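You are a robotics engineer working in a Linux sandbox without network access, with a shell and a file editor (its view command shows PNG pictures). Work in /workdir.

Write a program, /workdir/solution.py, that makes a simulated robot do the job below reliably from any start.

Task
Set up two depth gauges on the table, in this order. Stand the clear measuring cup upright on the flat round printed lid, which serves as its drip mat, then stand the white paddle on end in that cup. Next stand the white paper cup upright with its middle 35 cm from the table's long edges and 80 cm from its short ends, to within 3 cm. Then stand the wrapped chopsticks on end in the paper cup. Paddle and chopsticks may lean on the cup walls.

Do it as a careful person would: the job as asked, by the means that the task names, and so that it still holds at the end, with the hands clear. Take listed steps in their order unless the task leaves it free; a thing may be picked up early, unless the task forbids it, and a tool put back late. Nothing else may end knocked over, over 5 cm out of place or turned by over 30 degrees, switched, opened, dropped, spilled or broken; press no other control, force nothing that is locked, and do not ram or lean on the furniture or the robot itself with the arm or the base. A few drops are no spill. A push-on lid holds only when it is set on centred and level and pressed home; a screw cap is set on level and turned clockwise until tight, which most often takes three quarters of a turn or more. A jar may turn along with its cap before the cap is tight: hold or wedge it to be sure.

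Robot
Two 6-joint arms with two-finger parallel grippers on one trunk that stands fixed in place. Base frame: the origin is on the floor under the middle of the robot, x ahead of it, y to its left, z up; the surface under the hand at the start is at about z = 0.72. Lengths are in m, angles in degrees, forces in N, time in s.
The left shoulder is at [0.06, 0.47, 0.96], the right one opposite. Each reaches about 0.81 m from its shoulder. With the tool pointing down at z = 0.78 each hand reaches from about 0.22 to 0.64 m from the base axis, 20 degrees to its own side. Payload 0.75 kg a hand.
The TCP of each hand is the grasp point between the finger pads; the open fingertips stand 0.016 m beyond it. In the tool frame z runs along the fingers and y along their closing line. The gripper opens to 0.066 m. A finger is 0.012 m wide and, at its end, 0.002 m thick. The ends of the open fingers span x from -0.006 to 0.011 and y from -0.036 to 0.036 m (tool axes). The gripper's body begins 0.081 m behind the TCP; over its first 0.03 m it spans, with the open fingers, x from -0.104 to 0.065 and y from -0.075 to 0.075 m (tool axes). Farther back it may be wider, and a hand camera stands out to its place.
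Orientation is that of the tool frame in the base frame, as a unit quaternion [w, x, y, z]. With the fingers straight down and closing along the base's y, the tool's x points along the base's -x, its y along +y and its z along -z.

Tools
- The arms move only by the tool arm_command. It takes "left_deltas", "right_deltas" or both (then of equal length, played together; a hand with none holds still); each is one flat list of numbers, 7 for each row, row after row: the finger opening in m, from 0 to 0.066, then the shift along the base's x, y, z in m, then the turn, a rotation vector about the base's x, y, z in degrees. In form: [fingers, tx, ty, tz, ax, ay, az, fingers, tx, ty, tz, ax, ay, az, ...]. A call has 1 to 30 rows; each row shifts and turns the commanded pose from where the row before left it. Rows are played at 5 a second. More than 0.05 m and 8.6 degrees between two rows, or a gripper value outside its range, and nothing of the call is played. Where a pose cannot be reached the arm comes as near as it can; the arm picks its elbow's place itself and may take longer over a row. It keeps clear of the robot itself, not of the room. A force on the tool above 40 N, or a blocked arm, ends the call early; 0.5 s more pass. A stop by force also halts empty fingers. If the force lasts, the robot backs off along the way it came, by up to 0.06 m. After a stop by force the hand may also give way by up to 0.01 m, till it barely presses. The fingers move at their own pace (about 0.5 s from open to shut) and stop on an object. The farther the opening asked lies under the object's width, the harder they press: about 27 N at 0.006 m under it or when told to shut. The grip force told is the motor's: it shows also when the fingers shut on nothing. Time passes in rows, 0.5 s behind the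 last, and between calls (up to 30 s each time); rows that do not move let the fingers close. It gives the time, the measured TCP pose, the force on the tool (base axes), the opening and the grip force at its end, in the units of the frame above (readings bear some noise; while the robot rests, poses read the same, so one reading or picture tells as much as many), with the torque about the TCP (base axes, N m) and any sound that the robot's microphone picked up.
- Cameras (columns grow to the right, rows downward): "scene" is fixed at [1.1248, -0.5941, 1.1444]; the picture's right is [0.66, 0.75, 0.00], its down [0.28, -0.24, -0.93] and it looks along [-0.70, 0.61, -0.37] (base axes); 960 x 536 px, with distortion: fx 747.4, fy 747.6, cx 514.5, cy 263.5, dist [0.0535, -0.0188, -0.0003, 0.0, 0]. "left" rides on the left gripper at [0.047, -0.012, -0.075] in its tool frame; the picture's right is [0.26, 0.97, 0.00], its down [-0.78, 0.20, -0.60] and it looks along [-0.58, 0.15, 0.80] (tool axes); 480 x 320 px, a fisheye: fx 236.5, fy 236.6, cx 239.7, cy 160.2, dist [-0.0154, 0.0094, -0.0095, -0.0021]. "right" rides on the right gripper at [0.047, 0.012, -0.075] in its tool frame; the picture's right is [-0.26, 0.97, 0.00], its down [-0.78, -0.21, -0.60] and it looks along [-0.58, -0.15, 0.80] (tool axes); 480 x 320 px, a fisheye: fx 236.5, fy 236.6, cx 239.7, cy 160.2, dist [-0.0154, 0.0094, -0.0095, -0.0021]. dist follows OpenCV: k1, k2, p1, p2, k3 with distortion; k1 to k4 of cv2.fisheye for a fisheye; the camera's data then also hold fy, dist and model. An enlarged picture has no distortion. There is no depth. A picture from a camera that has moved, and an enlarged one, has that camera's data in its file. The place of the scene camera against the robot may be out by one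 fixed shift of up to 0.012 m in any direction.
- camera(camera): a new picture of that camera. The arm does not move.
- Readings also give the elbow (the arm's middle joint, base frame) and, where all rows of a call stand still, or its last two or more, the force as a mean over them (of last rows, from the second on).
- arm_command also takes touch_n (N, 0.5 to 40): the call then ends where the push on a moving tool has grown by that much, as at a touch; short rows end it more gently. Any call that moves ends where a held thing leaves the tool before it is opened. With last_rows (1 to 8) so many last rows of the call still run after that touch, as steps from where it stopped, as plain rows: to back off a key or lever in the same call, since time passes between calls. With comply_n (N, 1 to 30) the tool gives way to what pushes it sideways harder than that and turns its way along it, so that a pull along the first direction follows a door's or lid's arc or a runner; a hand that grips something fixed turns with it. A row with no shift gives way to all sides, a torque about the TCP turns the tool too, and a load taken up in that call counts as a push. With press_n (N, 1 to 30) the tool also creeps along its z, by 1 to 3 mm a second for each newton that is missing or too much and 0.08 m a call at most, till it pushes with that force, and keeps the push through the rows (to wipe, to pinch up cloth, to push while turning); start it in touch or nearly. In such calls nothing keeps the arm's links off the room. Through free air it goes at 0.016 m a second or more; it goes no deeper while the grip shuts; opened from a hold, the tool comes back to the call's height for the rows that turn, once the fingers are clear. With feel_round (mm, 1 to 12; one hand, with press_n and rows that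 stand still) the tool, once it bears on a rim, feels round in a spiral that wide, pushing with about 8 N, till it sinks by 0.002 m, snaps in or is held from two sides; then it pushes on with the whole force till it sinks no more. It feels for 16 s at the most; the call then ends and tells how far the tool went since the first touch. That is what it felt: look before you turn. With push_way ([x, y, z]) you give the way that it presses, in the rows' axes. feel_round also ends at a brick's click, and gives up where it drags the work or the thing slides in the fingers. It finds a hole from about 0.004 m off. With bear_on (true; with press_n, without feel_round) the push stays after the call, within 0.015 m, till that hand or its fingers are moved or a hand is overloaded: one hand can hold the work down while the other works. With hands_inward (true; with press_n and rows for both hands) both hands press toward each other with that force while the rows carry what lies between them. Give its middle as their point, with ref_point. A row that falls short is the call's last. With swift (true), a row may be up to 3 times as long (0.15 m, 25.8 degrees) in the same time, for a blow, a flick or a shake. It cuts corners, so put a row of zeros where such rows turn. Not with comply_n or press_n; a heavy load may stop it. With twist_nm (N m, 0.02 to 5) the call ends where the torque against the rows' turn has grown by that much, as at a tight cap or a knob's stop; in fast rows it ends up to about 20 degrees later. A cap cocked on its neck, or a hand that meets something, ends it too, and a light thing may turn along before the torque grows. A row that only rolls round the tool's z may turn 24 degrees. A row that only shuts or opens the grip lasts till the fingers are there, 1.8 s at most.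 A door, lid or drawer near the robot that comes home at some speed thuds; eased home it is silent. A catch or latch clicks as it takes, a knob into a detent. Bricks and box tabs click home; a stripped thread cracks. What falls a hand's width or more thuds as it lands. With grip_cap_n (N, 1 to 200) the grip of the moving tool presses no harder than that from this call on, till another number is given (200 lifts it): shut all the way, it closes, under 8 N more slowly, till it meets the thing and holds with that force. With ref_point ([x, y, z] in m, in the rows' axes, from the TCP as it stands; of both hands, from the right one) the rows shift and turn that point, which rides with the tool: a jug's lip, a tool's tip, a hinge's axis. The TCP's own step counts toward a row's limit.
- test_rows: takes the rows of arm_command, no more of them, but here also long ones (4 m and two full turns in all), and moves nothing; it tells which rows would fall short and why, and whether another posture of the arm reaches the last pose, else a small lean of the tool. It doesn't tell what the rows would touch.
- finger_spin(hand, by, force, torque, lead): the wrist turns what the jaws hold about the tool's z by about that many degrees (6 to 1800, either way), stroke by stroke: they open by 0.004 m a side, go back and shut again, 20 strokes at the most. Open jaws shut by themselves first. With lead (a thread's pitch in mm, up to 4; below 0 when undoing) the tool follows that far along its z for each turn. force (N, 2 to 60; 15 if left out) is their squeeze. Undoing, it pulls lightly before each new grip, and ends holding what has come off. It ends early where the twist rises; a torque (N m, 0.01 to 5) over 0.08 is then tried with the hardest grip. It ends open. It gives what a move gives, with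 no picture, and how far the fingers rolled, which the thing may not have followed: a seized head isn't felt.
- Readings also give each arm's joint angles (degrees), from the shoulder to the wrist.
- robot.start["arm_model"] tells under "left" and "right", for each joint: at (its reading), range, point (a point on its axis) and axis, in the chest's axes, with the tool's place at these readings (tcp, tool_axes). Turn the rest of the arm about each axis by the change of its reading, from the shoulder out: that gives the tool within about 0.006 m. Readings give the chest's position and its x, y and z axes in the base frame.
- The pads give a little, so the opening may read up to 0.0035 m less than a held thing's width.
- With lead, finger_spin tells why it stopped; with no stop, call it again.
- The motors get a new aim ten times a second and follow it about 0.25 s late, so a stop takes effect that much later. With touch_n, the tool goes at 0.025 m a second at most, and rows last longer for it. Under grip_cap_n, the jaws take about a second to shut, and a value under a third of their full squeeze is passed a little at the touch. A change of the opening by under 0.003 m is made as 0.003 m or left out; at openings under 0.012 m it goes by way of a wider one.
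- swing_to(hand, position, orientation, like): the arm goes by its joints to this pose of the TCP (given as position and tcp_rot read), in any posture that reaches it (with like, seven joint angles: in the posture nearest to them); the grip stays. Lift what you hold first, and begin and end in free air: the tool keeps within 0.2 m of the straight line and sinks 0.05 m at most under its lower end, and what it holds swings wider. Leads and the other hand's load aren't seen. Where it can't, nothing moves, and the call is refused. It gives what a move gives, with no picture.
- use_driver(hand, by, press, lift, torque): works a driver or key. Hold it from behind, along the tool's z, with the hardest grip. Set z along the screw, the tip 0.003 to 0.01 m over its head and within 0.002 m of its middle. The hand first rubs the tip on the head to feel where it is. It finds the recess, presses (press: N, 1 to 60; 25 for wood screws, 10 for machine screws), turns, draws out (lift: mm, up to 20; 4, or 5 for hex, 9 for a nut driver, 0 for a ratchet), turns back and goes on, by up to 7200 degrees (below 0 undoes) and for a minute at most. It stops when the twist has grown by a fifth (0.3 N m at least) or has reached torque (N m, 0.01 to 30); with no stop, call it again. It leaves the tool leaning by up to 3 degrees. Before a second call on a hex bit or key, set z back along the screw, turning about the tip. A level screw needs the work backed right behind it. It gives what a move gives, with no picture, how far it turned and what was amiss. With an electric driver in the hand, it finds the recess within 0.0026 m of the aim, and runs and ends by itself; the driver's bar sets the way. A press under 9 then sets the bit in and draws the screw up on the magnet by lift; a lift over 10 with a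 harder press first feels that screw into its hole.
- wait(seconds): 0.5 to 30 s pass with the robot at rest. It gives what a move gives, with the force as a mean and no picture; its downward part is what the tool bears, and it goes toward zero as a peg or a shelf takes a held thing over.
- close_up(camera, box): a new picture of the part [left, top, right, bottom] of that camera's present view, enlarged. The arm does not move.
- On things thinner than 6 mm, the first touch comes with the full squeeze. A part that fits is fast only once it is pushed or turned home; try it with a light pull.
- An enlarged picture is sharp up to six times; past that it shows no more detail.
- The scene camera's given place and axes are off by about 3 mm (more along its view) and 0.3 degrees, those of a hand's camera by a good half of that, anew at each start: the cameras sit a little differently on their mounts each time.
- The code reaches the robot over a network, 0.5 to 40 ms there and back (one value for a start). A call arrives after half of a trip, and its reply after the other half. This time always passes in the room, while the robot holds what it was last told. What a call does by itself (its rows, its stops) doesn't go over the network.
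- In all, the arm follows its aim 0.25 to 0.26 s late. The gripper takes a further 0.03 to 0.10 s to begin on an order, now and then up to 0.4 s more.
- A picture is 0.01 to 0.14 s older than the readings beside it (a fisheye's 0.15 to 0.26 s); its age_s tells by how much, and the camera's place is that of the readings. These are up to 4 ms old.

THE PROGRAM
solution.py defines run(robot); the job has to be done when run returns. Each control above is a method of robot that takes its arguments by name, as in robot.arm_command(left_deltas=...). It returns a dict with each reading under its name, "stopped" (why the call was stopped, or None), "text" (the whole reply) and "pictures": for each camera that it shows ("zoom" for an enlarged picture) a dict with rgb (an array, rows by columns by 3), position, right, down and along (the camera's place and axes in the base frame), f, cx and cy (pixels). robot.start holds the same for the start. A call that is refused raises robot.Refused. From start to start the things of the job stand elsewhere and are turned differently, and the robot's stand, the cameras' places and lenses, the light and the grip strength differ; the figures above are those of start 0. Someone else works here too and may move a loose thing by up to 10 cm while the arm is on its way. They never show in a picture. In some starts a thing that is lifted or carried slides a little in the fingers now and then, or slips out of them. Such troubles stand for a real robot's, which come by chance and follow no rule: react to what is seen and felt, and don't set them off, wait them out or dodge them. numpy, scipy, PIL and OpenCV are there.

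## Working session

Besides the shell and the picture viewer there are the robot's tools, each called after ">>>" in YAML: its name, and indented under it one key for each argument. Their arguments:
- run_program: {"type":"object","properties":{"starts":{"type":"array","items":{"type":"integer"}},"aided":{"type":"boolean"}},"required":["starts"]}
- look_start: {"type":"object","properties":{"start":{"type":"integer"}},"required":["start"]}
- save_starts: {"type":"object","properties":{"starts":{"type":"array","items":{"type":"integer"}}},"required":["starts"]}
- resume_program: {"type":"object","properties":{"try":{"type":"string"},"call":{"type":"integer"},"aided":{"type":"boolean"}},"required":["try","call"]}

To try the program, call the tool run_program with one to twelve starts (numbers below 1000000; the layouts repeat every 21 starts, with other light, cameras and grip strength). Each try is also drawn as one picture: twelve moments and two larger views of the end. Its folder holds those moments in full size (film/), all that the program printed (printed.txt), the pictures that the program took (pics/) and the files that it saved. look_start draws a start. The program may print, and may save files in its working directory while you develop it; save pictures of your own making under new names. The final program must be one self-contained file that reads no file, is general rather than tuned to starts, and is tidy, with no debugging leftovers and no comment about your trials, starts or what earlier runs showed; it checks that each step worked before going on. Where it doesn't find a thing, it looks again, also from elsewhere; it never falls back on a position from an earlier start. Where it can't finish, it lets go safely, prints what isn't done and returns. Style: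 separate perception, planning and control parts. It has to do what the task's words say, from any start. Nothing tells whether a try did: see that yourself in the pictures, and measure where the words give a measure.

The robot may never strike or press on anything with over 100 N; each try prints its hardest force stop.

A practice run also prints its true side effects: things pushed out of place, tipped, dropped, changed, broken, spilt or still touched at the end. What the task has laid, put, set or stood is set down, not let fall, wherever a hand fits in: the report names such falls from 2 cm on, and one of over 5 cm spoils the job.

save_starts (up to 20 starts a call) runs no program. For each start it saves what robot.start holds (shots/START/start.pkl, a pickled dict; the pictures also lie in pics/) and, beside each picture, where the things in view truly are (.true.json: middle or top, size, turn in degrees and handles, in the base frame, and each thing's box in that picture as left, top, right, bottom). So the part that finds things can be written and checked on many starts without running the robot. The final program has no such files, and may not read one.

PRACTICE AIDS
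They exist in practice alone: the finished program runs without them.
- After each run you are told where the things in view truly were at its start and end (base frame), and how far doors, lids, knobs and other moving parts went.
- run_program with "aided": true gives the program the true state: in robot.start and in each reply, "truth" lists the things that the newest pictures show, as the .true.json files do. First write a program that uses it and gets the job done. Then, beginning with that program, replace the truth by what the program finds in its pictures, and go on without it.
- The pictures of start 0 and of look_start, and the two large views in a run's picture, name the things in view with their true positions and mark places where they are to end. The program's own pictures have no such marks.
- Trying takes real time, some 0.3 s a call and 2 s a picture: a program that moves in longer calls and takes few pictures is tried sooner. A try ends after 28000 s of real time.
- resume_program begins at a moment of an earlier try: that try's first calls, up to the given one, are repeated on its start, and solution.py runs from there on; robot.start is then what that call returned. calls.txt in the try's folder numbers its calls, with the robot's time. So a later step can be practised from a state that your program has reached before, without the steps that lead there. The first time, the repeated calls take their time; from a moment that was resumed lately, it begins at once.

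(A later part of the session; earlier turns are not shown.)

```bash
cd /workdir; cat parts/i_job.py; cat parts/h_arm.py
```

```text
# ======================================================================================
# The job
# ======================================================================================

Step = namedtuple("Step", "base words")


class Job:
    """Puts each thing on its base, checking by sight and starting over after a setback."""
    STEPS = {MEASURING_CUP: Step(LID, "upright on the lid"),
             PADDLE: Step(MEASURING_CUP, "on end in the measuring cup"),
             PAPER_CUP: Step(TABLE, "upright in the middle of the table"),
             CHOPSTICKS: Step(PAPER_CUP, "on end in the paper cup")}
    ATTEMPTS = 9
    # How far off its mark a cup may stand when it has just been set down, and later on.
    SLACK, LATER_SLACK = 0.013, 0.018

    def __init__(self, robot):
        self.belief = Belief(robot.start)
        self.eyes = Eyes(robot, self.belief)
        self.planner = Planner(self.belief)
        self.arms = {side: Arm(robot, self.belief, self.planner, side) for side in SIDES}
        self.lookouts = {side: self.planner.lookouts(side) for side in SIDES}
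        self.to_do = list(self.STEPS)

    # -- steps -------------------------------------------------------------------------

    def run(self):
        """Always work at the first open step, so that one that comes undone is done again."""
        attempts = Counter()
        self.take_stock()
        while self.to_do and attempts[self.to_do[0]] < self.ATTEMPTS:
            attempts[self.to_do[0]] += 1
            self.attempt(self.to_do[0])
            self.take_stock()
            if not self.to_do:      # it has to hold with the hands clear, too
                self.free_hands()
                self.take_stock()
        self.free_hands()
        for thing in self.to_do:
            print(f"Not done: the {thing.name} {self.STEPS[thing].words}.")

    def attempt(self, thing):
        base = self.STEPS[thing].base
        try:
            self.require(thing, base)
            move = self.planner.next_move(thing, base)
            if move:
                self.pick(move)
                self.deliver(move)
            else:
                self.draw_in(thing)
        except Setback as setback:
            self.note(setback)
            self.free_hands()

    def note(self, setback):
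        print(f"Setback: {setback}.")
        self.planner.shun()

    def take_stock(self):
        self.survey()
        self.locate()
        self.to_do = [thing for thing in self.STEPS if not self.is_seated(thing)]

    def is_seated(self, thing):
        belief, base = self.belief, self.STEPS[thing].base
        if {thing, base} & belief.doubted:
            return False
        if base in CUPS:
            return belief.holder[thing] is base
        slack = self.SLACK if thing in self.to_do else self.LATER_SLACK
        return belief.rests(thing) and belief.distance(base, belief.pose(thing)[:3, 3]) < slack

    # -- looking -----------------------------------------------------------------------

    def overlook(self, side, lookout=0):
        pose = self.lookouts[side][lookout]
        if length(step_between(self.arms[side].pose, pose)) > 0.1:
            self.arms[side].travel(pose)

    def survey(self):
        """See the table's edges from several sides, which also shows the arms' errors."""
        for lookouts in ((1, 2, 0), (4, 3, 2, 0)):
            if self.belief.sigmas(TABLE)[:2].max() > 0.008:
                for side in self.tour(lookouts):
                    self.eyes.overview(side)

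    def tour(self, lookouts):
        """Take the empty hands from lookout to lookout; yields the one that has arrived."""
        for lookout, side in product(lookouts, SIDES):
            if not self.belief.load(side):
                with suppress(Setback):
                    self.overlook(side, lookout)
                yield side

    def locate(self):
        """Check on all things. Search for those that are not where they were believed to
        be, from other places if need be, in a changing order so that no mistake repeats."""
        unseen = list(filter(self.belief.knows, THINGS))
        for camera in CAMERAS:
            unseen = unseen and self.eyes.look(unseen, [camera])
        tour = self.tour([*self.planner.random.permutation([1, 2, 3, 4]), 0])
        cameras = chain(CAMERAS, (camera for side in tour for camera in (side, "scene")))
        while self.belief.doubted and (camera := next(cameras, None)):
            self.eyes.search([thing for thing in THINGS if thing in self.belief.doubted], camera)

    def require(self, *things):
        for thing in things:
            if thing in self.belief.doubted:
                raise Setback(f"lost sight of the {thing.name}")

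    def require_near(self, thing, pose):
        self.require(thing)
        if self.belief.distance(thing, pose[:3, 3]) > 0.03:
            raise Setback(f"the {thing.name} moved")

    def confirm(self, side, thing):
        """Insist on seeing a thing where it is believed to be."""
        pose = self.belief.pose(thing)
        self.belief.doubted.add(thing)
        self.eyes.look([thing], [side, "scene"])
        self.require_near(thing, pose)

    def watch_load(self, side, base=TABLE):
        """See how a thing lies in the fingers now, and that its base is still in place."""
        belief, thing, pose = self.belief, self.belief.load(side), self.belief.pose(base)
        belief.loosen(thing, leeway=0.3)
        self.eyes.look([thing] if base is TABLE else [thing, base], [side, "scene"])
        for camera in (side, "scene"):
            if thing in belief.doubted:
                self.eyes.search([thing], camera)
        self.require_near(base, pose)
        if base in CUPS:
            self.require(thing)
            if not self.is_seated(base):
                raise Setback(f"the {base.name} is no longer in its place")

    # -- handling ----------------------------------------------------------------------

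    def approach(self, side, thing, reach):
        """Bring the hand close over a pose in a thing's frame; gives that pose as then seen."""
        def aim(height=0.0):
            return shift(z=height) @ self.belief.pose(thing) @ reach

        self.overlook(other_side(side))
        self.arms[side].travel(aim(HOVER))
        self.confirm(side, thing)
        self.arms[side].glide(aim(0.035 if thing.is_round else 0.025), within=0.004)
        self.confirm(side, thing)
        return aim()

    def draw_in(self, thing):
        side, touch = self.planner.drawing_touch(thing)
        arm, pose = self.arms[side], self.approach(side, thing, touch)
        arm.set_fingers(0)
        arm.touch_down(pose, overshoot=0.007)
        arm.wipe(self.planner.drawn_in(side))
        arm.rise(CARRY)
        self.free_hands()

    def pick(self, move):
        side, thing, arm, belief = move.side, move.thing, self.arms[move.side], self.belief
        pose = self.approach(side, thing, move.reach)
        arm.opening = move.opening
        if thing.is_round:
            arm.glide(pose, within=0.002)
        else:
            arm.touch_down(pose, overshoot=0.007)
        arm.set_fingers(0)
        if not thing.grip_widths[0] < arm.width < thing.grip_widths[1]:
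            raise Setback(f"the fingers have missed the {thing.name}")
        depth = (belief.holder[thing] or TABLE).height
        belief.assume(thing, arm.pose @ np.linalg.inv(move.hold), holder=side)
        arm.rise(depth + CARRY)
        self.watch_load(side)

    def deliver(self, move):
        """Seat the held thing. After a setback, keep hold of it and aim anew, unless its
        base is lost or an earlier step has come undone."""
        for retries in (2, 1, 0):
            try:
                return self.place(move.side, move.seats)
            except Setback as setback:
                if not (retries and self.belief.load(move.side)):
                    raise
                self.note(setback)
            self.lift_clear(move.side)
            self.take_stock()
            self.require(move.seats.base)
            if self.to_do[0] is not move.thing:
                raise Setback("an earlier step has come undone")

    def place(self, side, seats):
        belief, arm, thing, base = self.belief, self.arms[side], self.belief.load(side), seats.base
        seat = self.planner.best_seat(side, seats)

        def aim(height=0.0):
            return shift(z=height) @ belief.pose(base) @ seat @ belief.grasp(thing)

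        arm.travel(aim(seats.descent))
        self.watch_load(side, base)
        arm.glide(aim(seats.depth + BRINK), within=0.004)
        self.watch_load(side, base)
        if base in CUPS:
            arm.touch_down(aim(0.002), overshoot=0)
            self.eyes.look([base], [side, "scene"])
            self.require(base)
            if belief.cup_under(thing) is not base:
                raise Setback(f"the {base.name} is no longer under the {thing.name}")
        else:
            arm.touch_down(aim(), overshoot=0.002)
        arm.release()
        arm.rise(max(HOVER, seats.depth + CARRY))
        arm.set_fingers(Arm.OPEN)
        self.eyes.look([thing], [side])

    def lift_clear(self, side):
        """Raise a load till it is clear of what lies under it."""
        height = CARRY - self.planner.headroom(self.belief.load(side))
        if height > 0.01:
            self.arms[side].rise(height)

    def put_down(self, side):
        """Set a load down on a free place or, failing that, on what is right under it."""
        arm, thing = self.arms[side], self.belief.load(side)
        with suppress(Setback):
            self.lift_clear(side)
            self.place(side, self.planner.free_seats(thing, self.belief.pose(thing)[:2, 3]))
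        if self.belief.load(side):
            with suppress(Setback):
                arm.touch_down(shift(z=-self.planner.headroom(thing)) @ arm.pose, overshoot=0.002)

    def free_hands(self):
        """Let go safely of what is held, and take the hands away."""
        for side, arm in self.arms.items():
            if self.belief.load(side):
                self.put_down(side)
            with suppress(Setback):
                if arm.opening < Arm.OPEN:
                    arm.release()
                if arm.opening < Arm.OPEN or self.planner.room(side, arm.joints) < 0.02:
                    arm.rise(HOVER)
            arm.opening = Arm.OPEN
            with suppress(Setback):
                self.overlook(side)


def run(robot):
    Job(robot).run()
# ======================================================================================
# Control
# ======================================================================================

class Arm:
    """Plays joint paths on a soft arm whose joints trail their command by some play."""
    OPEN = 0.066
    BRISK, GENTLE, SLOW = 0.032, 0.012, 0.006   # metres a row
    PLAY = np.array([0.17, 1.0, 0.33, 0.25, 0.25, 0.3]) * DEG
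    TOUCH_STEP = 0.003
    STRETCHED = 40 * DEG    # with the elbow straighter, friction alone can trip a force stop

    def __init__(self, robot, belief, planner, side):
        self.robot, self.belief, self.planner, self.side = robot, belief, planner, side
        self.linkage = belief.linkages[side]
        self.lead = np.zeros(6)
        self.opening = self.width = self.grip_width = self.OPEN
        self.upthrust = self.drag = 0.0     # upward force read now, and in free sinking

    @property
    def joints(self):
        return self.belief.joints[self.side]

    @property
    def pose(self):
        return self.belief.hand(self.side)

    # -- motions -----------------------------------------------------------------------

    def travel(self, pose):
        """Go to a pose by a clear way."""
        for _ in range(4):
            if self._follow(self.planner.route(self.side, pose), self.BRISK):
                return
        raise Setback(f"the {self.side} arm is held up")

    def glide(self, pose, within=np.inf):
        """Go straight to a pose, and make up for how far off it the arm comes to rest."""
        pose = self.planner.eased(self.side, pose)
        for _ in range(3):
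            self._follow(self.planner.line(self.side, pose), self.GENTLE)
            error = step_between(self.pose, pose)
            miss = max(length(error[:3]), 0.15 * length(error[3:])) - within
            if miss < 0:
                break
        if miss > 0.01:
            raise Setback(f"the {self.side} arm is held up")

    def rise(self, height):
        self.glide(shift(z=height) @ self.pose, within=height / 4)

    def touch_down(self, pose, overshoot):
        """Sink to a pose, and a little past it at most, in small steps till the hand stalls.
        Friction stalls it too, so an early stall counts only if a push is felt or it recurs."""
        self.glide(shift(z=0.007) @ pose, within=0.003)
        stalls, lags, height = 0, [], self.pose[Z, 3] - pose[Z, 3]
        while height > -overshoot and len(lags) < 8:
            aim = height - self.TOUCH_STEP
            self.glide(shift(z=aim) @ pose)
            height = self.pose[Z, 3] - pose[Z, 3]
            lags.append(height - aim)
            stalls = stalls + 1 if lags[-1] > self.TOUCH_STEP / 2 else 0
            push = self.upthrust - self.drag
            if push > 7 or stalls + (push > 2 or height < 0.005 - overshoot) >= 2:
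                break
        self._ease_off(sum(lags))

    def _ease_off(self, lag):
        """Bring the command back up to a hand that lags over it, so that it stops pushing."""
        steps = self._steps(np.array([self.joints + self.lead, self.joints]))
        steps[:, Z] += np.clip(lag, 0, 2 * self.TOUCH_STEP)
        self.lead = np.zeros(6)
        self._send(steps)

    def wipe(self, pose):
        """Slide straight to a pose, bearing down lightly."""
        steps = self._rows(np.vstack([self.joints, self.planner.line(self.side, pose)]), self.SLOW)
        self._send(np.vstack([np.zeros((4, 6)), steps]), press_n=3, push_way=[0, 0, -1])

    def set_fingers(self, opening):
        self.opening = opening
        self._send(np.zeros((2, 6)))
        self.grip_width = self.width

    def release(self):
        load = self.belief.load(self.side)
        if load:
            self.belief.let_go(load)
        self.set_fingers(max(self.opening, (load or Cup).opening))

    # -- rows --------------------------------------------------------------------------

    def _follow(self, waypoints, pace):
        """Go through joint waypoints, taking up a joint's play wherever it turns round.
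        Gives whether the motion ran to its end."""
        start, height = self.joints, self.pose[Z, 3]
        aims = [start + self.lead]
        for here, there in zip([start, *waypoints], waypoints):
            moving = np.abs(there - here) > 0.06 * DEG
            self.lead = np.where(moving, np.sign(there - here) * self.PLAY, self.lead)
            aims += [here + self.lead, there + self.lead]
        if not self._send(self._rows(np.array(aims), pace)):
            return False
        self.lead = np.where(np.abs(self.joints - start) > 0.5 * DEG, self.lead,
                             np.clip(aims[-1] - self.joints, -self.PLAY, self.PLAY))
        if self.pose[Z, 3] < height - 0.018:
            self.drag = max(self.upthrust, 4.0)
        return True

    def _rows(self, aims, pace):
        """Shifts and turns that lead through the joint aims, easing in and out."""
        fine = np.vstack([np.linspace(a, b, 12) for a, b in zip(aims, aims[1:])])
        steps = self._steps(fine)
        sizes = np.max([length(steps[:, :3]), 0.25 * length(steps[:, 3:]),
                        0.22 * np.abs(np.diff(fine, axis=0)).max(1)], axis=0)
        covered = np.r_[0, np.cumsum(sizes)]
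        count = int(covered[-1] / pace) + 3
        speeds = np.minimum(3, 1 + np.minimum(np.arange(count), np.arange(count)[::-1]))
        marks = np.r_[0, np.cumsum(speeds)] / speeds.sum() * covered[-1]
        return self._steps(np.transpose([np.interp(marks, covered, joint) for joint in fine.T]))

    def _steps(self, joints):
        poses = self.linkage.tcp(joints)
        turns = Rotation.from_matrix(poses[1:, :3, :3] @ np.swapaxes(poses[:-1, :3, :3], 1, 2))
        return np.c_[np.diff(poses[:, :3, 3], axis=0), turns.as_rotvec()]

    def _send(self, steps, **options):
        """Play the steps and a last still row, so that pictures show the arm at rest.
        Gives whether all were played."""
        steps = np.vstack([steps, np.zeros(6)])
        rows = np.c_[np.full(len(steps), self.opening), steps[:, :3], steps[:, 3:] / DEG]
        for first in range(0, len(rows), 30):
            deltas = {f"{self.side}_deltas": rows[first:first + 30].ravel().tolist()}
            try:
                reply = self.robot.arm_command(**deltas, **options)
            except self.robot.Refused as refusal:
                raise Setback(f"a move was refused: {refusal}") from refusal
            self._heed(reply)
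            if reply["stopped"]:
                return False
        return True

    def _heed(self, reply):
        self.belief.note_readings(reply)
        self.width = reply[f"{self.side}_gripper_width"]
        self.upthrust = reply[f"{self.side}_contact_force"][Z]
        load, stopped = self.belief.load(self.side), reply["stopped"] or ""
        if stopped:
            self.lead = np.zeros(6)
        if load and ("left the tool" in stopped or self.width < 0.3 * self.grip_width):
            self.belief.let_go(load)
            raise Setback(f"the {load.name} slipped out of the fingers")
        if stopped and self.joints[2] > self.STRETCHED:
            raise Setback(f"the {self.side} arm {stopped}")
```

```bash
cd /workdir; cat dev/tr.sh; grep -n "" runs/042_start11/trace.txt | awk -F: '{print}' | cut -c1-190 | awk '{ if ($0 ~ / 1[5-8][0-9]\.[0-9]/ || $0 ~ /:1[5-8][0-9]\.[0-9]/) print }' | head -70
```

```text
#!/bin/bash
# tr.sh run t0 t1 [pattern]
awk -v a=$2 -v b=$3 '$1>=a && $1<=b' /workdir/runs/*$1/trace.txt | grep -E "${4:-.}" | sed -E 's/seen //; s/sup //; s/ drag -?[0-9]+//; s/ +/ /g; s/OK at \[[^]]*\]/OK/' | cut -c1-150
163: 154.4 #97  move r to [0.664 -0.156 1.063] q [22 41 45 31 46 143] off [8.4 6.3 -3.1] 2.6deg F [-27 -10 -6] w 0.0168 drag 5
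164: 154.4 #98    fit97 rw table  seen 0.41 sup 0.80 sur 1 tint 0.00 [0 3 1 0 -0 0]
165: 154.4 #98    fit98 rw lid    seen 0.09 sup 0.73 sur 1 tint 0.12 [5 4 0 0 -0 0]
166: 154.4 #98    fit99 rw paddle seen 0.78 sup 0.87 sur 0 tint 1.00 [1 -0 -1 -0 -0 0] OK at [0.660 -0.163 0.977] yaw -133 elev -67.1 err [2.1 -0.3 -1.2] tilt 67.1/67
167: 154.4 #98    fit100 rw measur seen 0.66 sup 0.52 sur 0 tint 1.00 [0 -4 1 -0 -0 -0]
168: 154.4 #99    fit101 rz measur seen 0.67 sup 0.60 sur 0 tint 1.00 [-0 -0 -1 -0 0 -0]
169: 154.4 #100    fit102 sw paddle seen 0.99 sup 0.94 sur 1 tint 1.00 [1 2 3 1 -0 1] OK at [0.659 -0.165 0.977] yaw -133 elev -66.9 err [1.2 -2.2 -0.5] tilt 66.9/67
170: 154.4 #100    fit103 sw measur seen 1.00 sup 0.95 sur 0 tint 1.00 [0 -0 0 0 -0 0] OK at [0.634 -0.192 0.771] err [-0.1 -1.3 1.2] tilt 0.0/0
171: 158.8 #101  move r to [0.664 -0.156 1.024] q [21 39 59 44 38 127] off [-0.4 -0.5 -6.4] 0.3deg F [27 10 -0] w 0.0168 drag 4
172: 160.2 #102  move r to [0.664 -0.156 1.024] q [21 39 58 43 39 128] off [-0.6 -0.4 -0.9] 0.4deg F [8 2 -6] w 0.0168 drag 4
173: 160.2 #103    fit104 rw table  seen 0.45 sup 0.72 sur 0 tint 0.00 [1 -2 -1 -0 -0 -0]
174: 160.2 #103    fit105 rw lid    seen 0.09 sup 1.00 sur 1 tint 0.12 [3 5 0 0 -0 0]
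175: 160.2 #103    fit106 rw paddle seen 0.79 sup 0.86 sur 0 tint 1.00 [0 -0 -1 -0 -0 -0] OK at [0.653 -0.170 0.939] yaw -131 elev -68.5 err [1.1 -1.5 -1.6] tilt 68.5/69
176: 160.2 #103    fit107 rw measur seen 0.66 sup 0.68 sur 0 tint 1.00 [0 -1 0 -0 -0 0] OK at [0.634 -0.192 0.771] err [-0.1 -1.3 1.2] tilt 0.0/0
177: 160.2 #104    fit108 sw paddle seen 0.99 sup 0.82 sur 0 tint 1.00 [-1 1 1 0 -0 1] OK at [0.653 -0.170 0.940] yaw -130 elev -68.6 err [1.1 -2.3 -1.0] tilt 68.6/69
178: 160.2 #104    fit109 sw measur seen 1.00 sup 0.96 sur 0 tint 1.00 [1 -0 0 0 -0 0] OK at [0.634 -0.192 0.771] err [-0.1 -1.4 1.2] tilt 0.0/0
179: 165.2 #105  move r to [0.664 -0.156 0.927] q [21 42 69 63 29 104] off [-2.9 -2.2 9.2] 0.9deg F [2 1 5] w 0.0168 drag 5
180: 166.7 #106  move r to [0.664 -0.157 0.927] q [21 44 68 62 29 105] off [-2.2 -0.4 -2.2] 0.2deg F [-21 -8 2] w 0.0168 drag 5
181: 168.1 #107  move r to [0.664 -0.157 0.927] q [21 44 67 61 30 106] off [0.9 0.6 -0.0] 0.1deg F [-20 -7 1] w 0.0168 drag 5
182: 169.4 #108  move r to [0.664 -0.157 0.924] q [21 44 67 62 29 105] off [0.4 0.0 0.6] 0.2deg F [6 1 5] w 0.0168 drag 5
183: 170.8 #109  move r to [0.664 -0.157 0.921] q [21 44 68 64 29 103] off [-0.1 -0.2 -2.3] 0.3deg F [2 -0 6] w 0.0168 drag 5
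184: 171.7 #111    fit110 rw table  seen 0.47 sup 0.92 sur 1 tint 0.00 [1 -1 -2 -0 -0 -0] OK at [0.500 -0.052 0.720] err [0.1 -1.6 0.0] tilt 0.0/None sd [3 4]
185: 171.7 #111    fit111 rw lid    seen 0.07 sup 1.00 sur 4 tint 0.00 [5 14 0 0 0 -0]
186: 171.7 #111    fit112 rw measur seen 0.62 sup 0.83 sur 1 tint 1.00 [-1 1 2 0 0 -0] OK at [0.634 -0.192 0.771] err [-0.2 -1.3 1.2] tilt 0.0/0
187: 171.7 #112    fit113 sw measur seen 1.00 sup 0.86 sur 0 tint 1.00 [-1 1 0 0 -0 0] OK at [0.634 -0.192 0.771] err [-0.2 -1.4 1.2] tilt 0.0/0
188: 174.6 #113  fingers r 0.044 -> 0.0438 0.0
189: 178.2 #114  move r to [0.664 -0.156 1.039] q [21 40 53 40 41 132] off [4.5 3.1 -8.3] 0.8deg F [0 0 -8] w 0.0438 drag 5
190: 179.9 #115  fingers r 0.066 -> 0.0658 0.0
191: 179.9 #116    fit114 rw table  seen 0.42 sup 0.97 sur 0 tint 0.00 [1 -0 -1 -0 -0 -0] OK at [0.500 -0.052 0.720] err [-0.4 -1.5 0.0] tilt 0.0/None sd [3 4]
192: 179.9 #116    fit115 rw lid    seen 0.36 sup 0.63 sur 3 tint 0.17 [-11 -4 0 -0 0 0]
193: 179.9 #116    fit116 rw measur seen 1.00 sup 0.88 sur 3 tint 1.00 [1 -13 -0 -0 -0 0]
194: 179.9 #116    fit117 rw paddle seen 0.57 sup 0.93 sur 3 tint 1.00 [-4 2 5 -6 5 -3] INCUP at [0.653 -0.160 0.826] yaw -121 elev -58.3 err [-10.4 -9.5 1.9] tilt 58.3/57
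195: 179.9 #116 LOCATE
196: 179.9 #117    fit118 sw paper  seen 1.00 sup 0.90 sur 0 tint 1.00 [-1 0 0 -0 0 -0] OK at [0.286 -0.263 0.773] err [2.9 -2.7 0.3] tilt 0.0/0
197: 179.9 #117    fit119 sw lid    seen 0.68 sup 0.88 sur 0 tint 0.00 [2 0 -0 0 0 0] OK at [0.632 -0.194 0.723] err [-0.4 -1.5 1.0] tilt 0.0/0
198: 179.9 #117    fit120 sw measur seen 1.00 sup 0.91 sur 3 tint 1.00 [2 -13 0 0 -0 0] LOOSE OK at [0.641 -0.181 0.771] err [-1.4 1.3 1.3] tilt 0.0/0
199: 179.9 #117    fit121 sw paddle seen 0.45 sup 0.66 sur 0 tint 1.00 [3 3 -2 7 -1 -2] INCUP at [0.659 -0.149 0.826] yaw -121 elev -58.3 err [-3.5 2.1 2.1] tilt 121.7/57
200: 179.9 #117    fit122 sw chopst seen 1.00 sup 0.85 sur 0 tint 1.00 [0 0 -0 0 0 -0] OK at [0.316 0.209 0.722] yaw -154 elev 0.0 err [2.4 -6.0 0.2] tilt 0.0/0
201: 179.9 #117 TODO ['paper cup', 'chopsticks']
202: 179.9 #117 PLAN right paper cup -> table  hold [-0.031 -0.031 0.097] z [-0.08 0.08 -0.99] skew [-0 0 -0] cost 0.3 0.1s
203: 179.9 #117 PICK
204: 187.9 #118  move r to [0.318 -0.292 0.878] q [30 3 119 6 64 -21] off [-2.8 -3.5 21.2] 3.3deg F [13 7 -2] w 0.0658 drag 4
205: 187.9 #119    fit123 rw table  seen 0.22 sup 0.89 sur 0 tint 0.00 [1 -1 -1 -0 -0 -0] OK at [0.500 -0.052 0.720] err [-0.3 -1.5 0.0] tilt 0.0/None sd [3 4]
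206: 187.9 #119    fit124 rw lid    seen 0.55 sup 0.89 sur 0 tint 0.00 [3 -0 -0 -0 0 0] OK at [0.631 -0.194 0.723] err [-0.5 -1.2 1.0] tilt 0.0/0
207: 187.9 #119    fit125 rw measur seen 0.99 sup 0.75 sur 1 tint 1.00 [-4 -1 -1 -0 0 0] OK at [0.642 -0.183 0.771] err [0.1 -1.4 1.0] tilt 0.0/0
208: 187.9 #119    fit126 rw paper  seen 0.90 sup 1.00 sur 3 tint 0.00 [-1 4 3 0 -0 -0] OK at [0.285 -0.263 0.773] err [2.5 -2.8 0.4] tilt 0.0/0
209: 187.9 #120    fit127 sw paper  seen 1.00 sup 0.92 sur 0 tint 1.00 [-0 0 0 -0 0 -0] OK at [0.285 -0.263 0.773] err [2.4 -2.8 0.5] tilt 0.0/0
```

```bash
cd /workdir; cat parts/a_head.py parts/b_things.py parts/g_plan.py
```

```text
"""Set up two depth gauges: a paddle in a measuring cup on a lid, and chopsticks
in a paper cup in the middle of the table.

Perception fits the things' outlines to the edges in pictures. Every fit feeds one
Kalman filter, which holds the things' poses and the errors of arms and cameras.
Planning chooses grasps and clear paths. Control plays them on the soft arms.
The job does the steps in their order and checks each one by sight.

Poses are 4 x 4 matrices, lengths are in metres and angles in radians.
"""
from collections import Counter, namedtuple
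from contextlib import suppress
from enum import IntEnum
from functools import cached_property
from itertools import chain, product

import cv2
import numpy as np
from scipy.ndimage import binary_fill_holes
from scipy.spatial import KDTree
from scipy.spatial.transform import Rotation

SIDES = ("left", "right")
CAMERAS = ("scene", *SIDES)
X, Y, Z = 0, 1, 2
DEG = np.pi / 180
TABLE_Z = 0.72


class Setback(Exception):
    """An action did not work out; the step has to look again and start over."""


def other_side(side):
    return SIDES[1 - SIDES.index(side)]


# ======================================================================================
# Geometry
# ======================================================================================

def shift(x=0.0, y=0.0, z=0.0):
    """Translation(s); the arguments broadcast."""
    offset = np.stack(np.broadcast_arrays(x, y, z), -1)
    pose = np.tile(np.eye(4), offset.shape[:-1] + (1, 1))
    pose[..., :3, 3] = offset
    return pose


def turn(axis, angle):
    """Rotation(s) about a coordinate axis."""
    pose = np.tile(np.eye(4), np.shape(angle) + (1, 1))
    i, j = (axis + 1) % 3, (axis + 2) % 3
    pose[..., i, i] = pose[..., j, j] = np.cos(angle)
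    pose[..., j, i] = np.sin(angle)
    pose[..., i, j] = -np.sin(angle)
    return pose


def nudge(step):
    """Pose(s) from six numbers each: a shift and a rotation vector."""
    step = np.asarray(step, float)
    pose = shift(step[..., 0], step[..., 1], step[..., 2])
    pose[..., :3, :3] = Rotation.from_rotvec(step[..., 3:]).as_matrix()
    return pose


def step_between(start, end):
    """The six numbers with start @ nudge(step) == end."""
    change = np.linalg.inv(start) @ end
    return np.r_[change[:3, 3], Rotation.from_matrix(change[:3, :3]).as_rotvec()]


def moved(pose, points):
    """Points (n x 3) carried by pose(s)."""
    return points @ np.swapaxes(pose[..., :3, :3], -1, -2) + pose[..., None, :3, 3]


def length(vectors):
    return np.linalg.norm(vectors, axis=-1)


def unit(vectors):
    return vectors / (length(vectors)[..., None] + 1e-12)


def heading(vector):
    return np.arctan2(vector[..., 1], vector[..., 0])


def lowest(points):
    return points[points[:, Z].argmin()]


def grid(*axes):
    """All combinations of the values, as one array for each axis."""
    return [values.ravel() for values in np.meshgrid(*axes, indexing="ij")]


def scatter(shifts, degrees, pivot=np.eye(4)):
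    """Covariance of a pose's nudge, from standard deviations along and about a pivot's axes."""
    axes = pivot[:3, :3].T
    ways = np.block([[axes, np.zeros((3, 3))], [np.cross(pivot[:3, 3], axes), axes]])
    ways *= np.r_[shifts, np.multiply(degrees, DEG)][:, None]
    return ways.T @ ways


def ring(radius, z, count):
    """Points on a level circle, and its tangents there."""
    angle = np.linspace(0, 2 * np.pi, count, endpoint=False)
    cos, sin = np.cos(angle), np.sin(angle)
    return np.c_[radius * cos, radius * sin, np.full(count, z)], np.c_[-sin, cos, 0 * cos]


# ======================================================================================
# The things. outline(eye) gives points and tangents of the edges seen from a place,
# body holds points all over a thing, and tinted those that bear its telling tint.
# The fingers come down on it with its opening, and read within grip_widths on it.
# ======================================================================================

class Cup:
    """An open cone; its origin is the middle of its foot."""
    is_round = True
    floor = 0.004
    opening, grip_widths = 0.028, (0.0005, 0.012)

    def __init__(self, name, foot, top, height, tint):
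        self.name, self.foot, self.top, self.height, self.tint = name, foot, top, height, tint
        self.slope = np.arctan2(top - foot, height)
        self.body = np.vstack([ring(self.radius_at(z), z, 12)[0] for z in (0, height / 2, height)])
        band = ring(foot, 0.004, 24)[0]
        self.tinted = band[band[:, X] > foot / 2]

    def radius_at(self, z):
        return self.foot + (self.top - self.foot) * z / self.height

    def outline(self, eye):
        toward = unit(eye * [1, 1, 0])
        grazing = self.radius_at(eye[Z]) / (length(eye[:2]) + 1e-9)
        rim, foot = ring(self.top, self.height, 56), ring(self.foot, 0, 40)
        near = foot[0] @ toward > grazing * self.foot
        points, tangents = [rim[0], foot[0][near]], [rim[1], foot[1][near]]
        if abs(grazing) < 1:
            z = np.linspace(0.05, 0.95, 18) * self.height
            for angle in heading(eye) + np.arccos(grazing) * np.array([-1, 1]):
                line = np.c_[np.outer(self.radius_at(z), [np.cos(angle), np.sin(angle)]), z]
                points.append(line)
                tangents.append(np.tile(unit(line[1] - line[0]), (len(z), 1)))
        return np.vstack(points), np.vstack(tangents)


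class Lid:
    """A flat disc with a printed ring; its origin is the middle of its underside."""
    name, is_round, tint = "lid", True, "green"
    radius, height = 0.05, 0.006
    body = ring(radius, height, 12)[0]
    tinted = ring(0.0393, height, 24)[0]

    def outline(self, eye):
        foot = ring(self.radius, 0, 40)
        near = foot[0] @ eye > self.radius ** 2
        edges = [ring(radius, self.height, 40) for radius in (0.038, 0.0405, 0.048)]
        edges.append((foot[0][near], foot[1][near]))
        return tuple(np.vstack(part) for part in zip(*edges))


class Stick:
    """A flat thing, mirror-symmetric about its x axis; z runs from 0 to its height."""
    is_round = False
    opening = 0.044

    def __init__(self, name, profile, height, tint, tinted, seams=(), reversible=False):
        self.name, self.height, self.tint = name, height, tint
        self.reversible = reversible    # it can be held by either end and stood on either
        self.half_length, self.half_width = np.max(profile, axis=0)
        handle = 2 * profile[0][1]
        self.grip_widths = (handle - 0.005, handle + 0.005)
        self.tinted = np.linspace([tinted[0], 0, height], [tinted[1], 0, height], 12)
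        self.seams = np.transpose(grid(seams, np.linspace(-0.4, 0.4, 6) * handle, 0))
        side = np.c_[profile, np.zeros(len(profile))]
        bends = np.vstack([side * [1, -1, 1], side[::-1]])
        points, tangents = [], []
        for start, way in zip(bends, np.roll(bends, -1, axis=0) - bends):
            count = round(length(way / [0.005, 0.002, 1]))      # the ends weigh more
            points += [start + way * (i + 0.5) / count for i in range(count)]
            tangents += [unit(way)] * count
        self.border, self.tangents = np.array(points), np.array(tangents)
        self.body = self.border[::5] + [0, 0, height / 2]

    def outline(self, eye):
        facing = np.sum(np.cross(self.tangents, [0, 0, 1]) * (eye - self.border), axis=1) > 0
        upper, lower = facing | (eye[Z] > self.height), facing | (eye[Z] < 0)
        up = np.array([0, 0, self.height])
        points = [self.border[upper] + up, self.border[lower], self.seams + up * (eye[Z] > 0)]
        across = np.tile([0, 1, 0], (len(self.seams), 1))
        return np.vstack(points), np.vstack([self.tangents[upper], self.tangents[lower], across])

    def leaning_poses(self, cup, wall_gap=0.0, rim_gap=0.0):
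        """Poses in a cup, all the way round, from the foot of the wall to the opposite rim."""
        azimuth, face, end = grid(np.arange(0, 360, 10), [0, 180], [0] + [180] * self.reversible)
        foot = cup.foot - 0.002 - 0.35 * self.half_width - wall_gap
        lean = np.arctan2(foot + cup.top - 0.007 - rim_gap, cup.height - cup.floor)
        return (turn(Z, azimuth * DEG) @ shift(-foot, 0, cup.floor + self.height * np.sin(lean) / 2)
                @ turn(Y, lean) @ turn(Z, face * DEG) @ turn(Y, np.pi / 2)
                @ shift(-self.half_length, 0, -self.height / 2) @ turn(Z, end * DEG))


class Table:
    """The table top; its origin is its middle. The edge under the robot's deck is left out."""
    name, height = "table", 0.0
    half_size = np.array([0.35, 0.8])

    def outline(self, eye):
        x, y = self.half_size
        bends = np.array([[0.05 - x, -y, 0], [x, -y, 0], [x, y, 0], [0.05 - x, y, 0]])
        edges = [np.linspace(start, end, 50) for start, end in zip(bends, bends[1:])]
        return np.vstack(edges), np.repeat(unit(np.diff(bends, axis=0)), 50, axis=0)


TABLE, LID = Table(), Lid()
MEASURING_CUP = Cup("measuring cup", foot=0.0322, top=0.0393, height=0.09, tint="clear")
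PAPER_CUP = Cup("paper cup", foot=0.0335, top=0.0453, height=0.105, tint="green")
PADDLE = Stick("paddle", [(-0.11, 0.009), (0.03, 0.009), (0.03, 0.0115), (0.05, 0.027),
                          (0.092, 0.027), (0.101, 0.024), (0.107, 0.018), (0.11, 0.009)],
               height=0.008, tint="cream", tinted=(-0.1, 0.1))
CHOPSTICKS = Stick("chopsticks", [(-0.105, 0.006), (-0.025, 0.006), (-0.025, 0.0072),
                                  (0.105, 0.0072)],
                   height=0.005, tint="wood", tinted=(-0.1, -0.03), seams=[-0.025], reversible=True)
CUPS = (PAPER_CUP, MEASURING_CUP)
THINGS = (PAPER_CUP, LID, MEASURING_CUP, PADDLE, CHOPSTICKS)    # in the order of searching


# ======================================================================================
# Planning: where things may be held, and where they may be put
# ======================================================================================

FINGERTIP = 0.016   # beyond the TCP
HOVER = 0.06        # of an empty hand over its grasp
CARRY = 0.035       # of a held thing over what it is lifted from or put on
BRINK = 0.02        # the same, at the last look before it is lowered
DRAW = 0.1          # by which a stick that lies too far off is drawn in

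# TCP poses in a thing's frame as the fingers come down (reach) and once shut (hold).
Grasps = namedtuple("Grasps", "reach hold opening cost")
# Poses of a thing in the frame of the base that is to bear it. It arrives by descent
# over them, and they lie by depth under the base's top.
Seats = namedtuple("Seats", "base poses cost descent depth", defaults=(CARRY, 0))
Move = namedtuple("Move", "side thing seats reach hold opening cost")


def rim_grasps(cup):
    """The cups are too wide for the gripper, so it pinches their wall."""
    azimuth, flip, tilt = grid(np.arange(0, 360, 15), [0, 180], np.arange(-60, 61, 15))
    z = cup.height - 0.008
    hold = (turn(Z, azimuth * DEG) @ shift(y=cup.radius_at(z) - 0.001, z=z) @ turn(X, -cup.slope)
            @ turn(Z, flip * DEG) @ turn(Y, np.pi - tilt * DEG))
    return Grasps(hold, hold, np.full(len(hold), cup.opening), (tilt / 40) ** 2 + (tilt / 52) ** 10)


def fingertips_down(tilt):
    """TCP pose(s) with the fingertips on the origin, leaning by degrees to point along x."""
    return (shift(z=0.006 * np.abs(np.sin(tilt * DEG))) @ turn(Y, np.pi - tilt * DEG)
            @ shift(z=-FINGERTIP))


def stick_grasps(stations, tilts, best_tilt, most_skew):
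    """Fingertip grasps across a lying stick, at stations (x, facing, cost). Fingers that
    come down askew turn the stick into line as they shut, which adds to the reach."""
    station, tilt, skew, roll = grid(range(len(stations)), tilts,
                                     range(-most_skew, most_skew + 1, 12), [0, -7, 7])
    x, facing, cost = np.array(stations)[station].T
    place, fingers = shift(x=x) @ turn(Z, facing * DEG), fingertips_down(tilt)
    return Grasps(place @ turn(Z, skew * DEG) @ turn(X, roll * DEG) @ fingers, place @ fingers,
                  Stick.opening + 0.018 * (skew / 48) ** 2,
                  cost + ((tilt - best_tilt) / 30) ** 2 + np.abs(skew) / 10 + np.abs(roll) / 3)


def drawing_touches(stick, shoulder):
    """TCP poses with the flat of the shut fingertips on a lying stick, pointing away from
    a shoulder, and their costs. The deeper past its near edge, the less they slide off."""
    share, depth, tilt, roll = grid(np.linspace(-0.9, 0.9, 19), np.linspace(0.005, 0.015, 6),
                                    [30, 40, 45, 48, 51], [-90, 90])
    spine = np.outer(share, [stick.half_length, 0, 0])
    to_edge = KDTree(stick.border).query(spine)[0]
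    touches = (shift(spine[:, X], 0, stick.height) @ turn(Z, heading(spine - shoulder))
               @ shift(x=depth - to_edge) @ fingertips_down(tilt) @ turn(Z, roll * DEG))
    return touches, 70 * np.exp(-depth / 0.004)


def standing_grasps(thing):
    """Grasps by which a thing can be stood up. A stick points into the hand camera's view."""
    if thing.is_round:
        return rim_grasps(thing)
    x = thing.half_length - 0.03
    stations = [(-x, 0, 0)] + [(x, 180, 1)] * thing.reversible
    return stick_grasps(stations, range(0, 41, 10), best_tilt=20, most_skew=24)


def shifting_grasps(thing):
    """Grasps by which a thing can be put elsewhere on the table."""
    if thing.is_round:
        return rim_grasps(thing)
    places = [-0.09, -0.04, 0.01] + [0.05, 0.09] * thing.reversible
    stations = [(x, facing, (x / 0.08) ** 2) for x in places for facing in (0, 180)]
    tilts = (-45, -35, -25, -15, 0, 15, 25, 35, 45)
    return stick_grasps(stations, tilts, best_tilt=0, most_skew=48)


def cup_seats(base):
    poses = shift(z=base.height) @ turn(Z, np.arange(0, 360, 15) * DEG)
    return Seats(base, poses, np.zeros(len(poses)))


def stick_seats(stick, cup):
    """A stick is let go leaning almost on the rim, so that it cannot knock the cup over."""
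    poses = stick.leaning_poses(cup, wall_gap=0.012, rim_gap=0.008)
    depth = cup.height - cup.floor
    return Seats(cup, poses, np.zeros(len(poses)), depth + HOVER, depth)


# ======================================================================================
# Planning: postures, paths and the choice of a move
# ======================================================================================

def corners(box):
    return np.transpose(grid(*np.transpose(box)))


def bounds(points):
    return points.min(0), points.max(0)


def gap(points, box):
    """The least distance of points from a box, which is given by two corners."""
    low, high = np.float32(box)
    outside = np.maximum(np.maximum(low - points, points - high), 0)
    return np.sqrt(np.einsum("...i,...i", outside, outside).min(-1, initial=1))


class Planner:
    """Chooses among grasps, seats and paths by their cost; what can't be done costs inf."""
    FINGERS = [((-0.008, -0.028, -0.02), (0.012, 0.028, 0.016)),
< truncated lines 343-361 >
...), (0.44, 0.60, 0.98, 25),
                (0.30, 0.22, 1.03, -20), (0.45, 0.30, 1.0, -110))

    def __init__(self, belief):
        self.belief = belief
        self.random = np.random.default_rng(0)
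        self.latest_aim = []    # (side, joints), once there is one
        self.shunned = []

    # -- postures ----------------------------------------------------------------------

    def strain(self, side, joints, spare=SPARE):
        """The cost of postures by their nearness to limits and singularities."""
        linkage = self.belief.linkages[side]
        low, high = linkage.limits.copy()
        low[2], low[4], high[4] = linkage.crank + 10 * DEG, 7 * DEG, 113 * DEG
        high[1] += self.ELBOW_AID
        margin = np.nan_to_num(np.minimum(joints - low, high - joints), nan=-1)
        cost = (1.5 * np.exp((self.RESERVE - margin) / (6 * DEG)).sum(-1)
                + (joints[..., 3] / (130 * DEG)) ** 2 + (joints[..., 5] / (250 * DEG)) ** 2)
        for arm, posture in self.shunned:
            cost += (arm == side) * 2 * np.exp(-(length(joints - posture) / (30 * DEG)) ** 2)
        return np.where((margin > spare).all(-1), cost, np.inf)

    def shun(self):
        """Make the posture last aimed at costlier, so that what failed is done another way."""
        self.shunned += self.latest_aim

    def room(self, side, joints, handled=None):
        """The least gap round the arm and its load. A thing that is being handled is no
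        obstacle, and the fingers may then touch the table."""
        belief, load = self.belief, self.belief.load(side)
        hand = belief.hand(side, joints)
        points = self._things_but(handled or load)
        if not handled:
            points = np.vstack([points, self._arm_points(other_side(side))])
        points = points[length(points - belief.linkages[side].base) < 0.95]
        gaps = [self._arm_gap(side, joints, points)]
        own = [corners(box) for box in self.FINGERS + self.HAND]
        if load and not handled:
            grasp = belief.grasp(load)
            near = np.float32(moved(grasp @ np.linalg.inv(hand), points))
            gaps.append(gap(near, bounds(load.body)) - self.LOAD_SWAY)
            own.append(moved(np.linalg.inv(grasp), load.body))
        own = [np.float32(moved(hand, part)) for part in own]
        gaps += [gap(part, box) for part in own for box in self.ROBOT_BODY]
        gaps += [part[..., Z].min(-1) - TABLE_Z
                 for part in own[len(self.FINGERS) if handled else 0:]]
        return np.min(gaps, axis=0)

    def headroom(self, thing):
        """How far a held thing's lowest point is above the table, or above a thing there."""
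        foot = lowest(self.belief.points(thing))
        others = self._things_but(thing)
        return foot[Z] - others[length((others - foot)[:, :2]) < 0.05, Z].max(initial=TABLE_Z)

    def lookouts(self, side):
        """Poses that overlook the table, beginning with the resting place that hides
        least from the scene camera."""
        mirror = 1 if side == "left" else -1
        x, y, z, yaw = np.transpose(self.RESTS + self.LOOKOUTS)
        poses = shift(x, y * mirror, z) @ turn(Z, yaw * mirror * DEG) @ turn(Y, np.pi)
        rests, others = np.split(poses, [len(self.RESTS)])
        work = np.transpose(grid(np.linspace(0.25, 0.75, 6), np.linspace(-0.45, 0.45, 7),
                                 [TABLE_Z, TABLE_Z + PAPER_CUP.height]))
        rays = np.linspace(self.belief.scene.pose[:3, 3], work, 80, axis=1)
        hidden = [np.mean(self._arm_gap(side, joints, rays) < 0.005)
                  for joints in self.belief.joints_for(side, rests)]
        return [rests[np.argmin(np.maximum(hidden, 0.04))], *others]

    def _arm_gap(self, side, joints, points):
        """The least distance of points from the hand and the forearm."""
        near = np.float32(moved(np.linalg.inv(self.belief.hand(side, joints)), points))
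        elbow = self.belief.linkages[side].frames(joints)[1]
        return np.min([gap(moved(np.linalg.inv(elbow), points), self.FOREARM)]
                      + [gap(near, box) for box in self.FINGERS + self.HAND], axis=0)

    def _things_but(self, spared):
        """Points all over the other things, but for a stick that rides in a carried cup."""
        holder = self.belief.holder
        return np.vstack([np.empty((0, 3))] + [
            self.belief.points(thing) for thing in filter(self.belief.knows, THINGS)
            if thing is not spared and not holder.get(holder[thing])])

    def _arm_points(self, side):
        _, elbow, wrist, tcp = self.belief.linkages[side].frames(self.belief.joints[side])
        return np.vstack([np.linspace(elbow[:3, 3], wrist[:3, 3], 6)]
                         + [moved(tcp, corners(box)) for box in self.FINGERS + self.HAND])

    def _effort(self, side, thing, poses, rise):
        """The cost of handling a thing at TCP poses, coming straight down on them."""
        joints = self.belief.joints_for(side, poses)
        above = self.belief.joints_for(side, shift(z=max(rise, HOVER)) @ poses)
        cost = (self.strain(side, joints) + self.strain(side, above)) / 2
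        able = np.isfinite(cost)
        room = self.room(side, joints[able], thing) - self.LEAST_ROOM
        swing = np.abs(joints - above)[able].max(-1)
        cost[able] += np.where(room > 0, 3 * np.exp(-np.abs(room) / 0.012), np.inf) + swing ** 2
        return cost

    # -- paths -------------------------------------------------------------------------

    def posture(self, side, pose):
        joints = self.belief.joints_for(side, pose)
        if not np.isfinite(self.strain(side, joints, spare=0)).all():
            raise Setback(f"the {side} hand does not reach there")
        self.latest_aim = [(side, joints.reshape(-1, 6)[-1])]
        excess = np.maximum(joints[..., 1:2] - self.belief.linkages[side].limits[1, 1], 0)
        return joints + excess * [0, -1, 1.7, 0, 0, 0]

    def eased(self, side, pose):
        """The pose, leaning about a load's foot by the few degrees that keep the elbow bent."""
        belief, load, tcp = self.belief, self.belief.load(side), pose[:3, 3]
        foot = lowest(belief.points(load))[Z] - belief.hand(side)[Z, 3] if load else 0
        pivot = shift(*tcp) @ shift(z=foot) @ turn(Z, heading(belief.linkages[side].base - tcp))
        poses = pivot @ turn(Y, np.linspace(0, 6, 13) * DEG) @ np.linalg.inv(pivot) @ pose
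        return poses[np.argmax(belief.joints_for(side, poses)[:, 2] > self.BENT)]

    def line(self, side, pose):
        """Joint waypoints that take the TCP straight to a pose."""
        start = self.belief.hand(side)
        step = step_between(start, pose)
        shares = np.linspace(0, 1, 2 + int(length(step[:3]) / 0.02))[1:, None]
        return self.posture(side, start @ nudge(shares * step))

    def route(self, side, pose, tries=160):
        """Joint waypoints of a short, clear way to a pose; a load is not raised needlessly."""
        belief, load = self.belief, self.belief.load(side)
        start, goal = belief.joints[side], self.posture(side, pose)
        random = self.random
        shares = np.sort(np.clip(random.uniform(-0.2, 1.2, (tries, 2, 1)), 0, 1), axis=1)
        detours = random.normal([0, 0, 1], 1, (tries, 1, 3)) + random.normal(0, 0.3, (tries, 2, 3))
        detours *= np.linspace(0, 0.4, tries)[:, None, None] ** 2
        vias = belief.joints_for(side, shift(*np.moveaxis(detours, -1, 0))
                                 @ belief.hand(side, start + shares * (goal - start)))
        ways = np.array([[start, *via, goal] for via in [(start, goal), *vias[
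            np.isfinite(self.strain(side, vias)).all(1)]]])
        legs = np.diff(ways, axis=1)
        samples = ways[:, :-1, None] + legs[:, :, None] * np.linspace(0, 1, 14)[:, None]
        room = self.room(side, samples)
        burden = 1 + 30 * np.exp(-room / 0.012)
        if load:
            poses = belief.hand(side, samples) @ np.linalg.inv(belief.grasp(load))
            burden += 20 * (moved(poses, load.body)[..., Z].min(-1) - TABLE_Z)
        cost = np.sum(burden.mean(-1) * length(legs * [1, 1, 0.7, 0.3, 0.4, 0.2]), axis=1)
        needed = min(0.018, room[0, 0, 0], room[0, -1, -1]) - 0.003
        cost[room.min((1, 2)) < needed] = np.inf
        if np.isfinite(cost.min()):
            return ways[cost.argmin(), 1:]
        if tries > 500:
            raise Setback(f"there is no clear way for the {side} hand")
        return self.route(side, pose, 2 * tries)

    # -- moves -------------------------------------------------------------------------

    def final_seats(self, thing, base):
        """Where a thing is to end. A stick leans away from the work that is yet to come."""
        if thing.is_round:
            return cup_seats(base)
        seats = stick_seats(thing, base)
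        if base is not PAPER_CUP:
            tops = self.belief.pose(base) @ seats.poses @ shift(x=-thing.half_length)
            for place in (TABLE, PAPER_CUP):
                distances = np.array([self.belief.distance(place, top[:3, 3]) for top in tops])
                seats.cost[:] += 5 * np.exp(-(distances / 0.14) ** 2)
        return seats

    def free_seats(self, thing, around):
        """Free places on the table near a point. The chopsticks, which may have to wait
        for the paper cup, keep off its place."""
        table, taken = self.belief.pose(TABLE), self._things_but(thing)
        if thing is CHOPSTICKS:
            taken = np.vstack([taken, moved(table, PAPER_CUP.body)])
        offsets = np.linspace(-0.16, 0.16, 5)
        x, y, yaw = grid(around[X] + offsets, around[Y] + offsets, np.arange(0, 360, 30) * DEG)
        poses = shift(x, y, TABLE_Z) @ turn(Z, yaw)
        room = gap(moved(np.linalg.inv(poses), taken), bounds(thing.body))
        bare = self.belief.is_bare(moved(poses, thing.body)).all(-1)
        cost = 2 * np.exp(-room / 0.04) + 1.5 * ~bare
        poses = np.linalg.inv(table) @ poses
        inside = TABLE.half_size - np.abs(moved(poses, thing.body)[..., :2])
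        free = (room > 0.03) & (inside.min((1, 2)) > 0.05)
        return Seats(TABLE, poses[free], cost[free])

    def _seat_costs(self, side, thing, seats, holds):
        """A row for each seat and a column for each hold."""
        poses = (self.belief.pose(seats.base) @ seats.poses)[:, None] @ holds
        return self._effort(side, thing, poses, seats.descent) + seats.cost[:, None]

    def _move_costs(self, side, thing, origins, grasps, seats):
        """A row for each pose that the thing comes from and a column for each grasp."""
        cost = self._effort(side, thing, origins[:, None] @ grasps.reach, HOVER) + grasps.cost
        useful = np.isfinite(cost).any(0)
        holds, which = np.unique(grasps.hold[useful], axis=0, return_inverse=True)
        cost[:, useful] += self._seat_costs(side, thing, seats, holds).min(0, initial=np.inf)[which]
        return cost

    def _sweep_costs(self, thing, grasps):
        """The cost of brushing other things as the shutting fingers turn a thing."""
        before = self.belief.points(thing)[::2]
        after = moved(self.belief.pose(thing) @ grasps.reach @ np.linalg.inv(grasps.hold),
                      thing.body[::2])
        room = KDTree(self._things_but(thing)).query(np.linspace(before, after, 4))[0].min((0, 2))
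        return 6.0 * (room < min(0.015, 0.9 * room.max()))

    def _best_move(self, thing, grasps, seats):
        origin = self.belief.pose(thing)[None]
        cost = np.vstack([self._move_costs(side, thing, origin, grasps, seats) for side in SIDES])
        cost += self._sweep_costs(thing, grasps)
        side, best = np.unravel_index(cost.argmin(), cost.shape)
        return Move(SIDES[side], thing, seats,
                    grasps.reach[best], grasps.hold[best], grasps.opening[best], cost.min())

    def next_move(self, thing, base):
        """The move that seats a thing on its base or, where that is awkward or out of
        reach, the one that lays it where either hand can take it on from; or None."""
        grasps, seats = standing_grasps(thing), self.final_seats(thing, base)
        move = self._best_move(thing, grasps, seats)
        if move.cost > 1.5 * self.RELAY_COST:
            relays = self._relay_seats(thing, grasps, seats)
            relay = self._best_move(thing, shifting_grasps(thing), relays)
            move = relay if relay.cost < move.cost else move
        return move if np.isfinite(move.cost) else None

    def drawing_touch(self, thing):
        """The side and the touch by which a stick that is too far off can be drawn in."""
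        distance, side = min((self.belief.distance(thing, linkage.base), side)
                             for side, linkage in self.belief.linkages.items())
        if distance > 0.6 and not thing.is_round:
            pose, shoulder = self.belief.pose(thing), self.belief.linkages[side].base
            touches, cost = drawing_touches(thing, moved(np.linalg.inv(pose), shoulder))
            cost += self._effort(side, thing, pose @ touches, HOVER)
            if np.isfinite(cost).any():
                return side, touches[cost.argmin()]
        raise Setback(f"neither hand can bring the {thing.name} to its place")

    def drawn_in(self, side):
        """The hand's pose with its fingertips drawn toward the shoulder, and more upright."""
        tips = self.belief.hand(side) @ shift(z=FINGERTIP)
        way = DRAW * unit((self.belief.linkages[side].base - tips[:3, 3])[:2])
        righting = nudge(np.r_[0, 0, 0, 18 * DEG * unit(np.cross(tips[Z, :3], [0, 0, 1]))])
        return shift(*way) @ tips @ righting @ shift(z=-FINGERTIP)

    def _relay_seats(self, thing, grasps, seats):
        """Free places between the arms, each with the cost of the move on from there."""
        relays = self.free_seats(thing, around=(0.42, 0.0))
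        origins = self.belief.pose(TABLE) @ relays.poses
        square = np.isclose(grasps.reach, grasps.hold).all((1, 2))
        grasps = Grasps(*(part[square] for part in grasps))
        onward = [self._move_costs(side, thing, origins, grasps, seats) for side in SIDES]
        cost = relays.cost + np.min(onward, axis=(0, 2)) + self.RELAY_COST
        good = np.argsort(cost)[:100]
        return relays._replace(poses=relays.poses[good], cost=cost[good])

    def best_seat(self, side, seats):
        """The seat that suits the way a thing really lies in the hand."""
        thing = self.belief.load(side)
        grasp = self.belief.grasp(thing)
        cost = self._seat_costs(side, thing, seats, grasp[None])[:, 0]
        joints = self.belief.joints_for(side, self.belief.pose(seats.base) @ seats.poses @ grasp)
        cost += 0.3 * np.nan_to_num(length(joints - self.belief.joints[side]))
        if not np.isfinite(cost).any():
            raise Setback(f"this grasp can't bring the {thing.name} to the {seats.base.name}")
        return seats.poses[cost.argmin()]
```

```bash
cd /workdir; ls runs/042_start11/pics | grep -E "^1(0[3-9]|1[0-9])" ; sed -n 108,120p runs/042_start11/calls.txt | cut -c1-200
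```

```text
103_scene.json
103_scene.png
111_right.json
111_right.png
112_scene.json
112_scene.png
114_right.json
114_right.png
115_zoom.json
115_zoom.png
116_scene.json
116_scene.png
119_right.json
119_right.png
108 169.4 s arm_command
109 170.8 s arm_command
110 171.7 s arm_command
111 171.8 s camera
112 172.5 s camera
113 174.6 s arm_command
114 178.2 s arm_command
115 179.9 s arm_command
116 180.0 s camera
117 180.6 s camera
118 187.9 s arm_command
119 187.9 s camera
120 188.8 s camera
```

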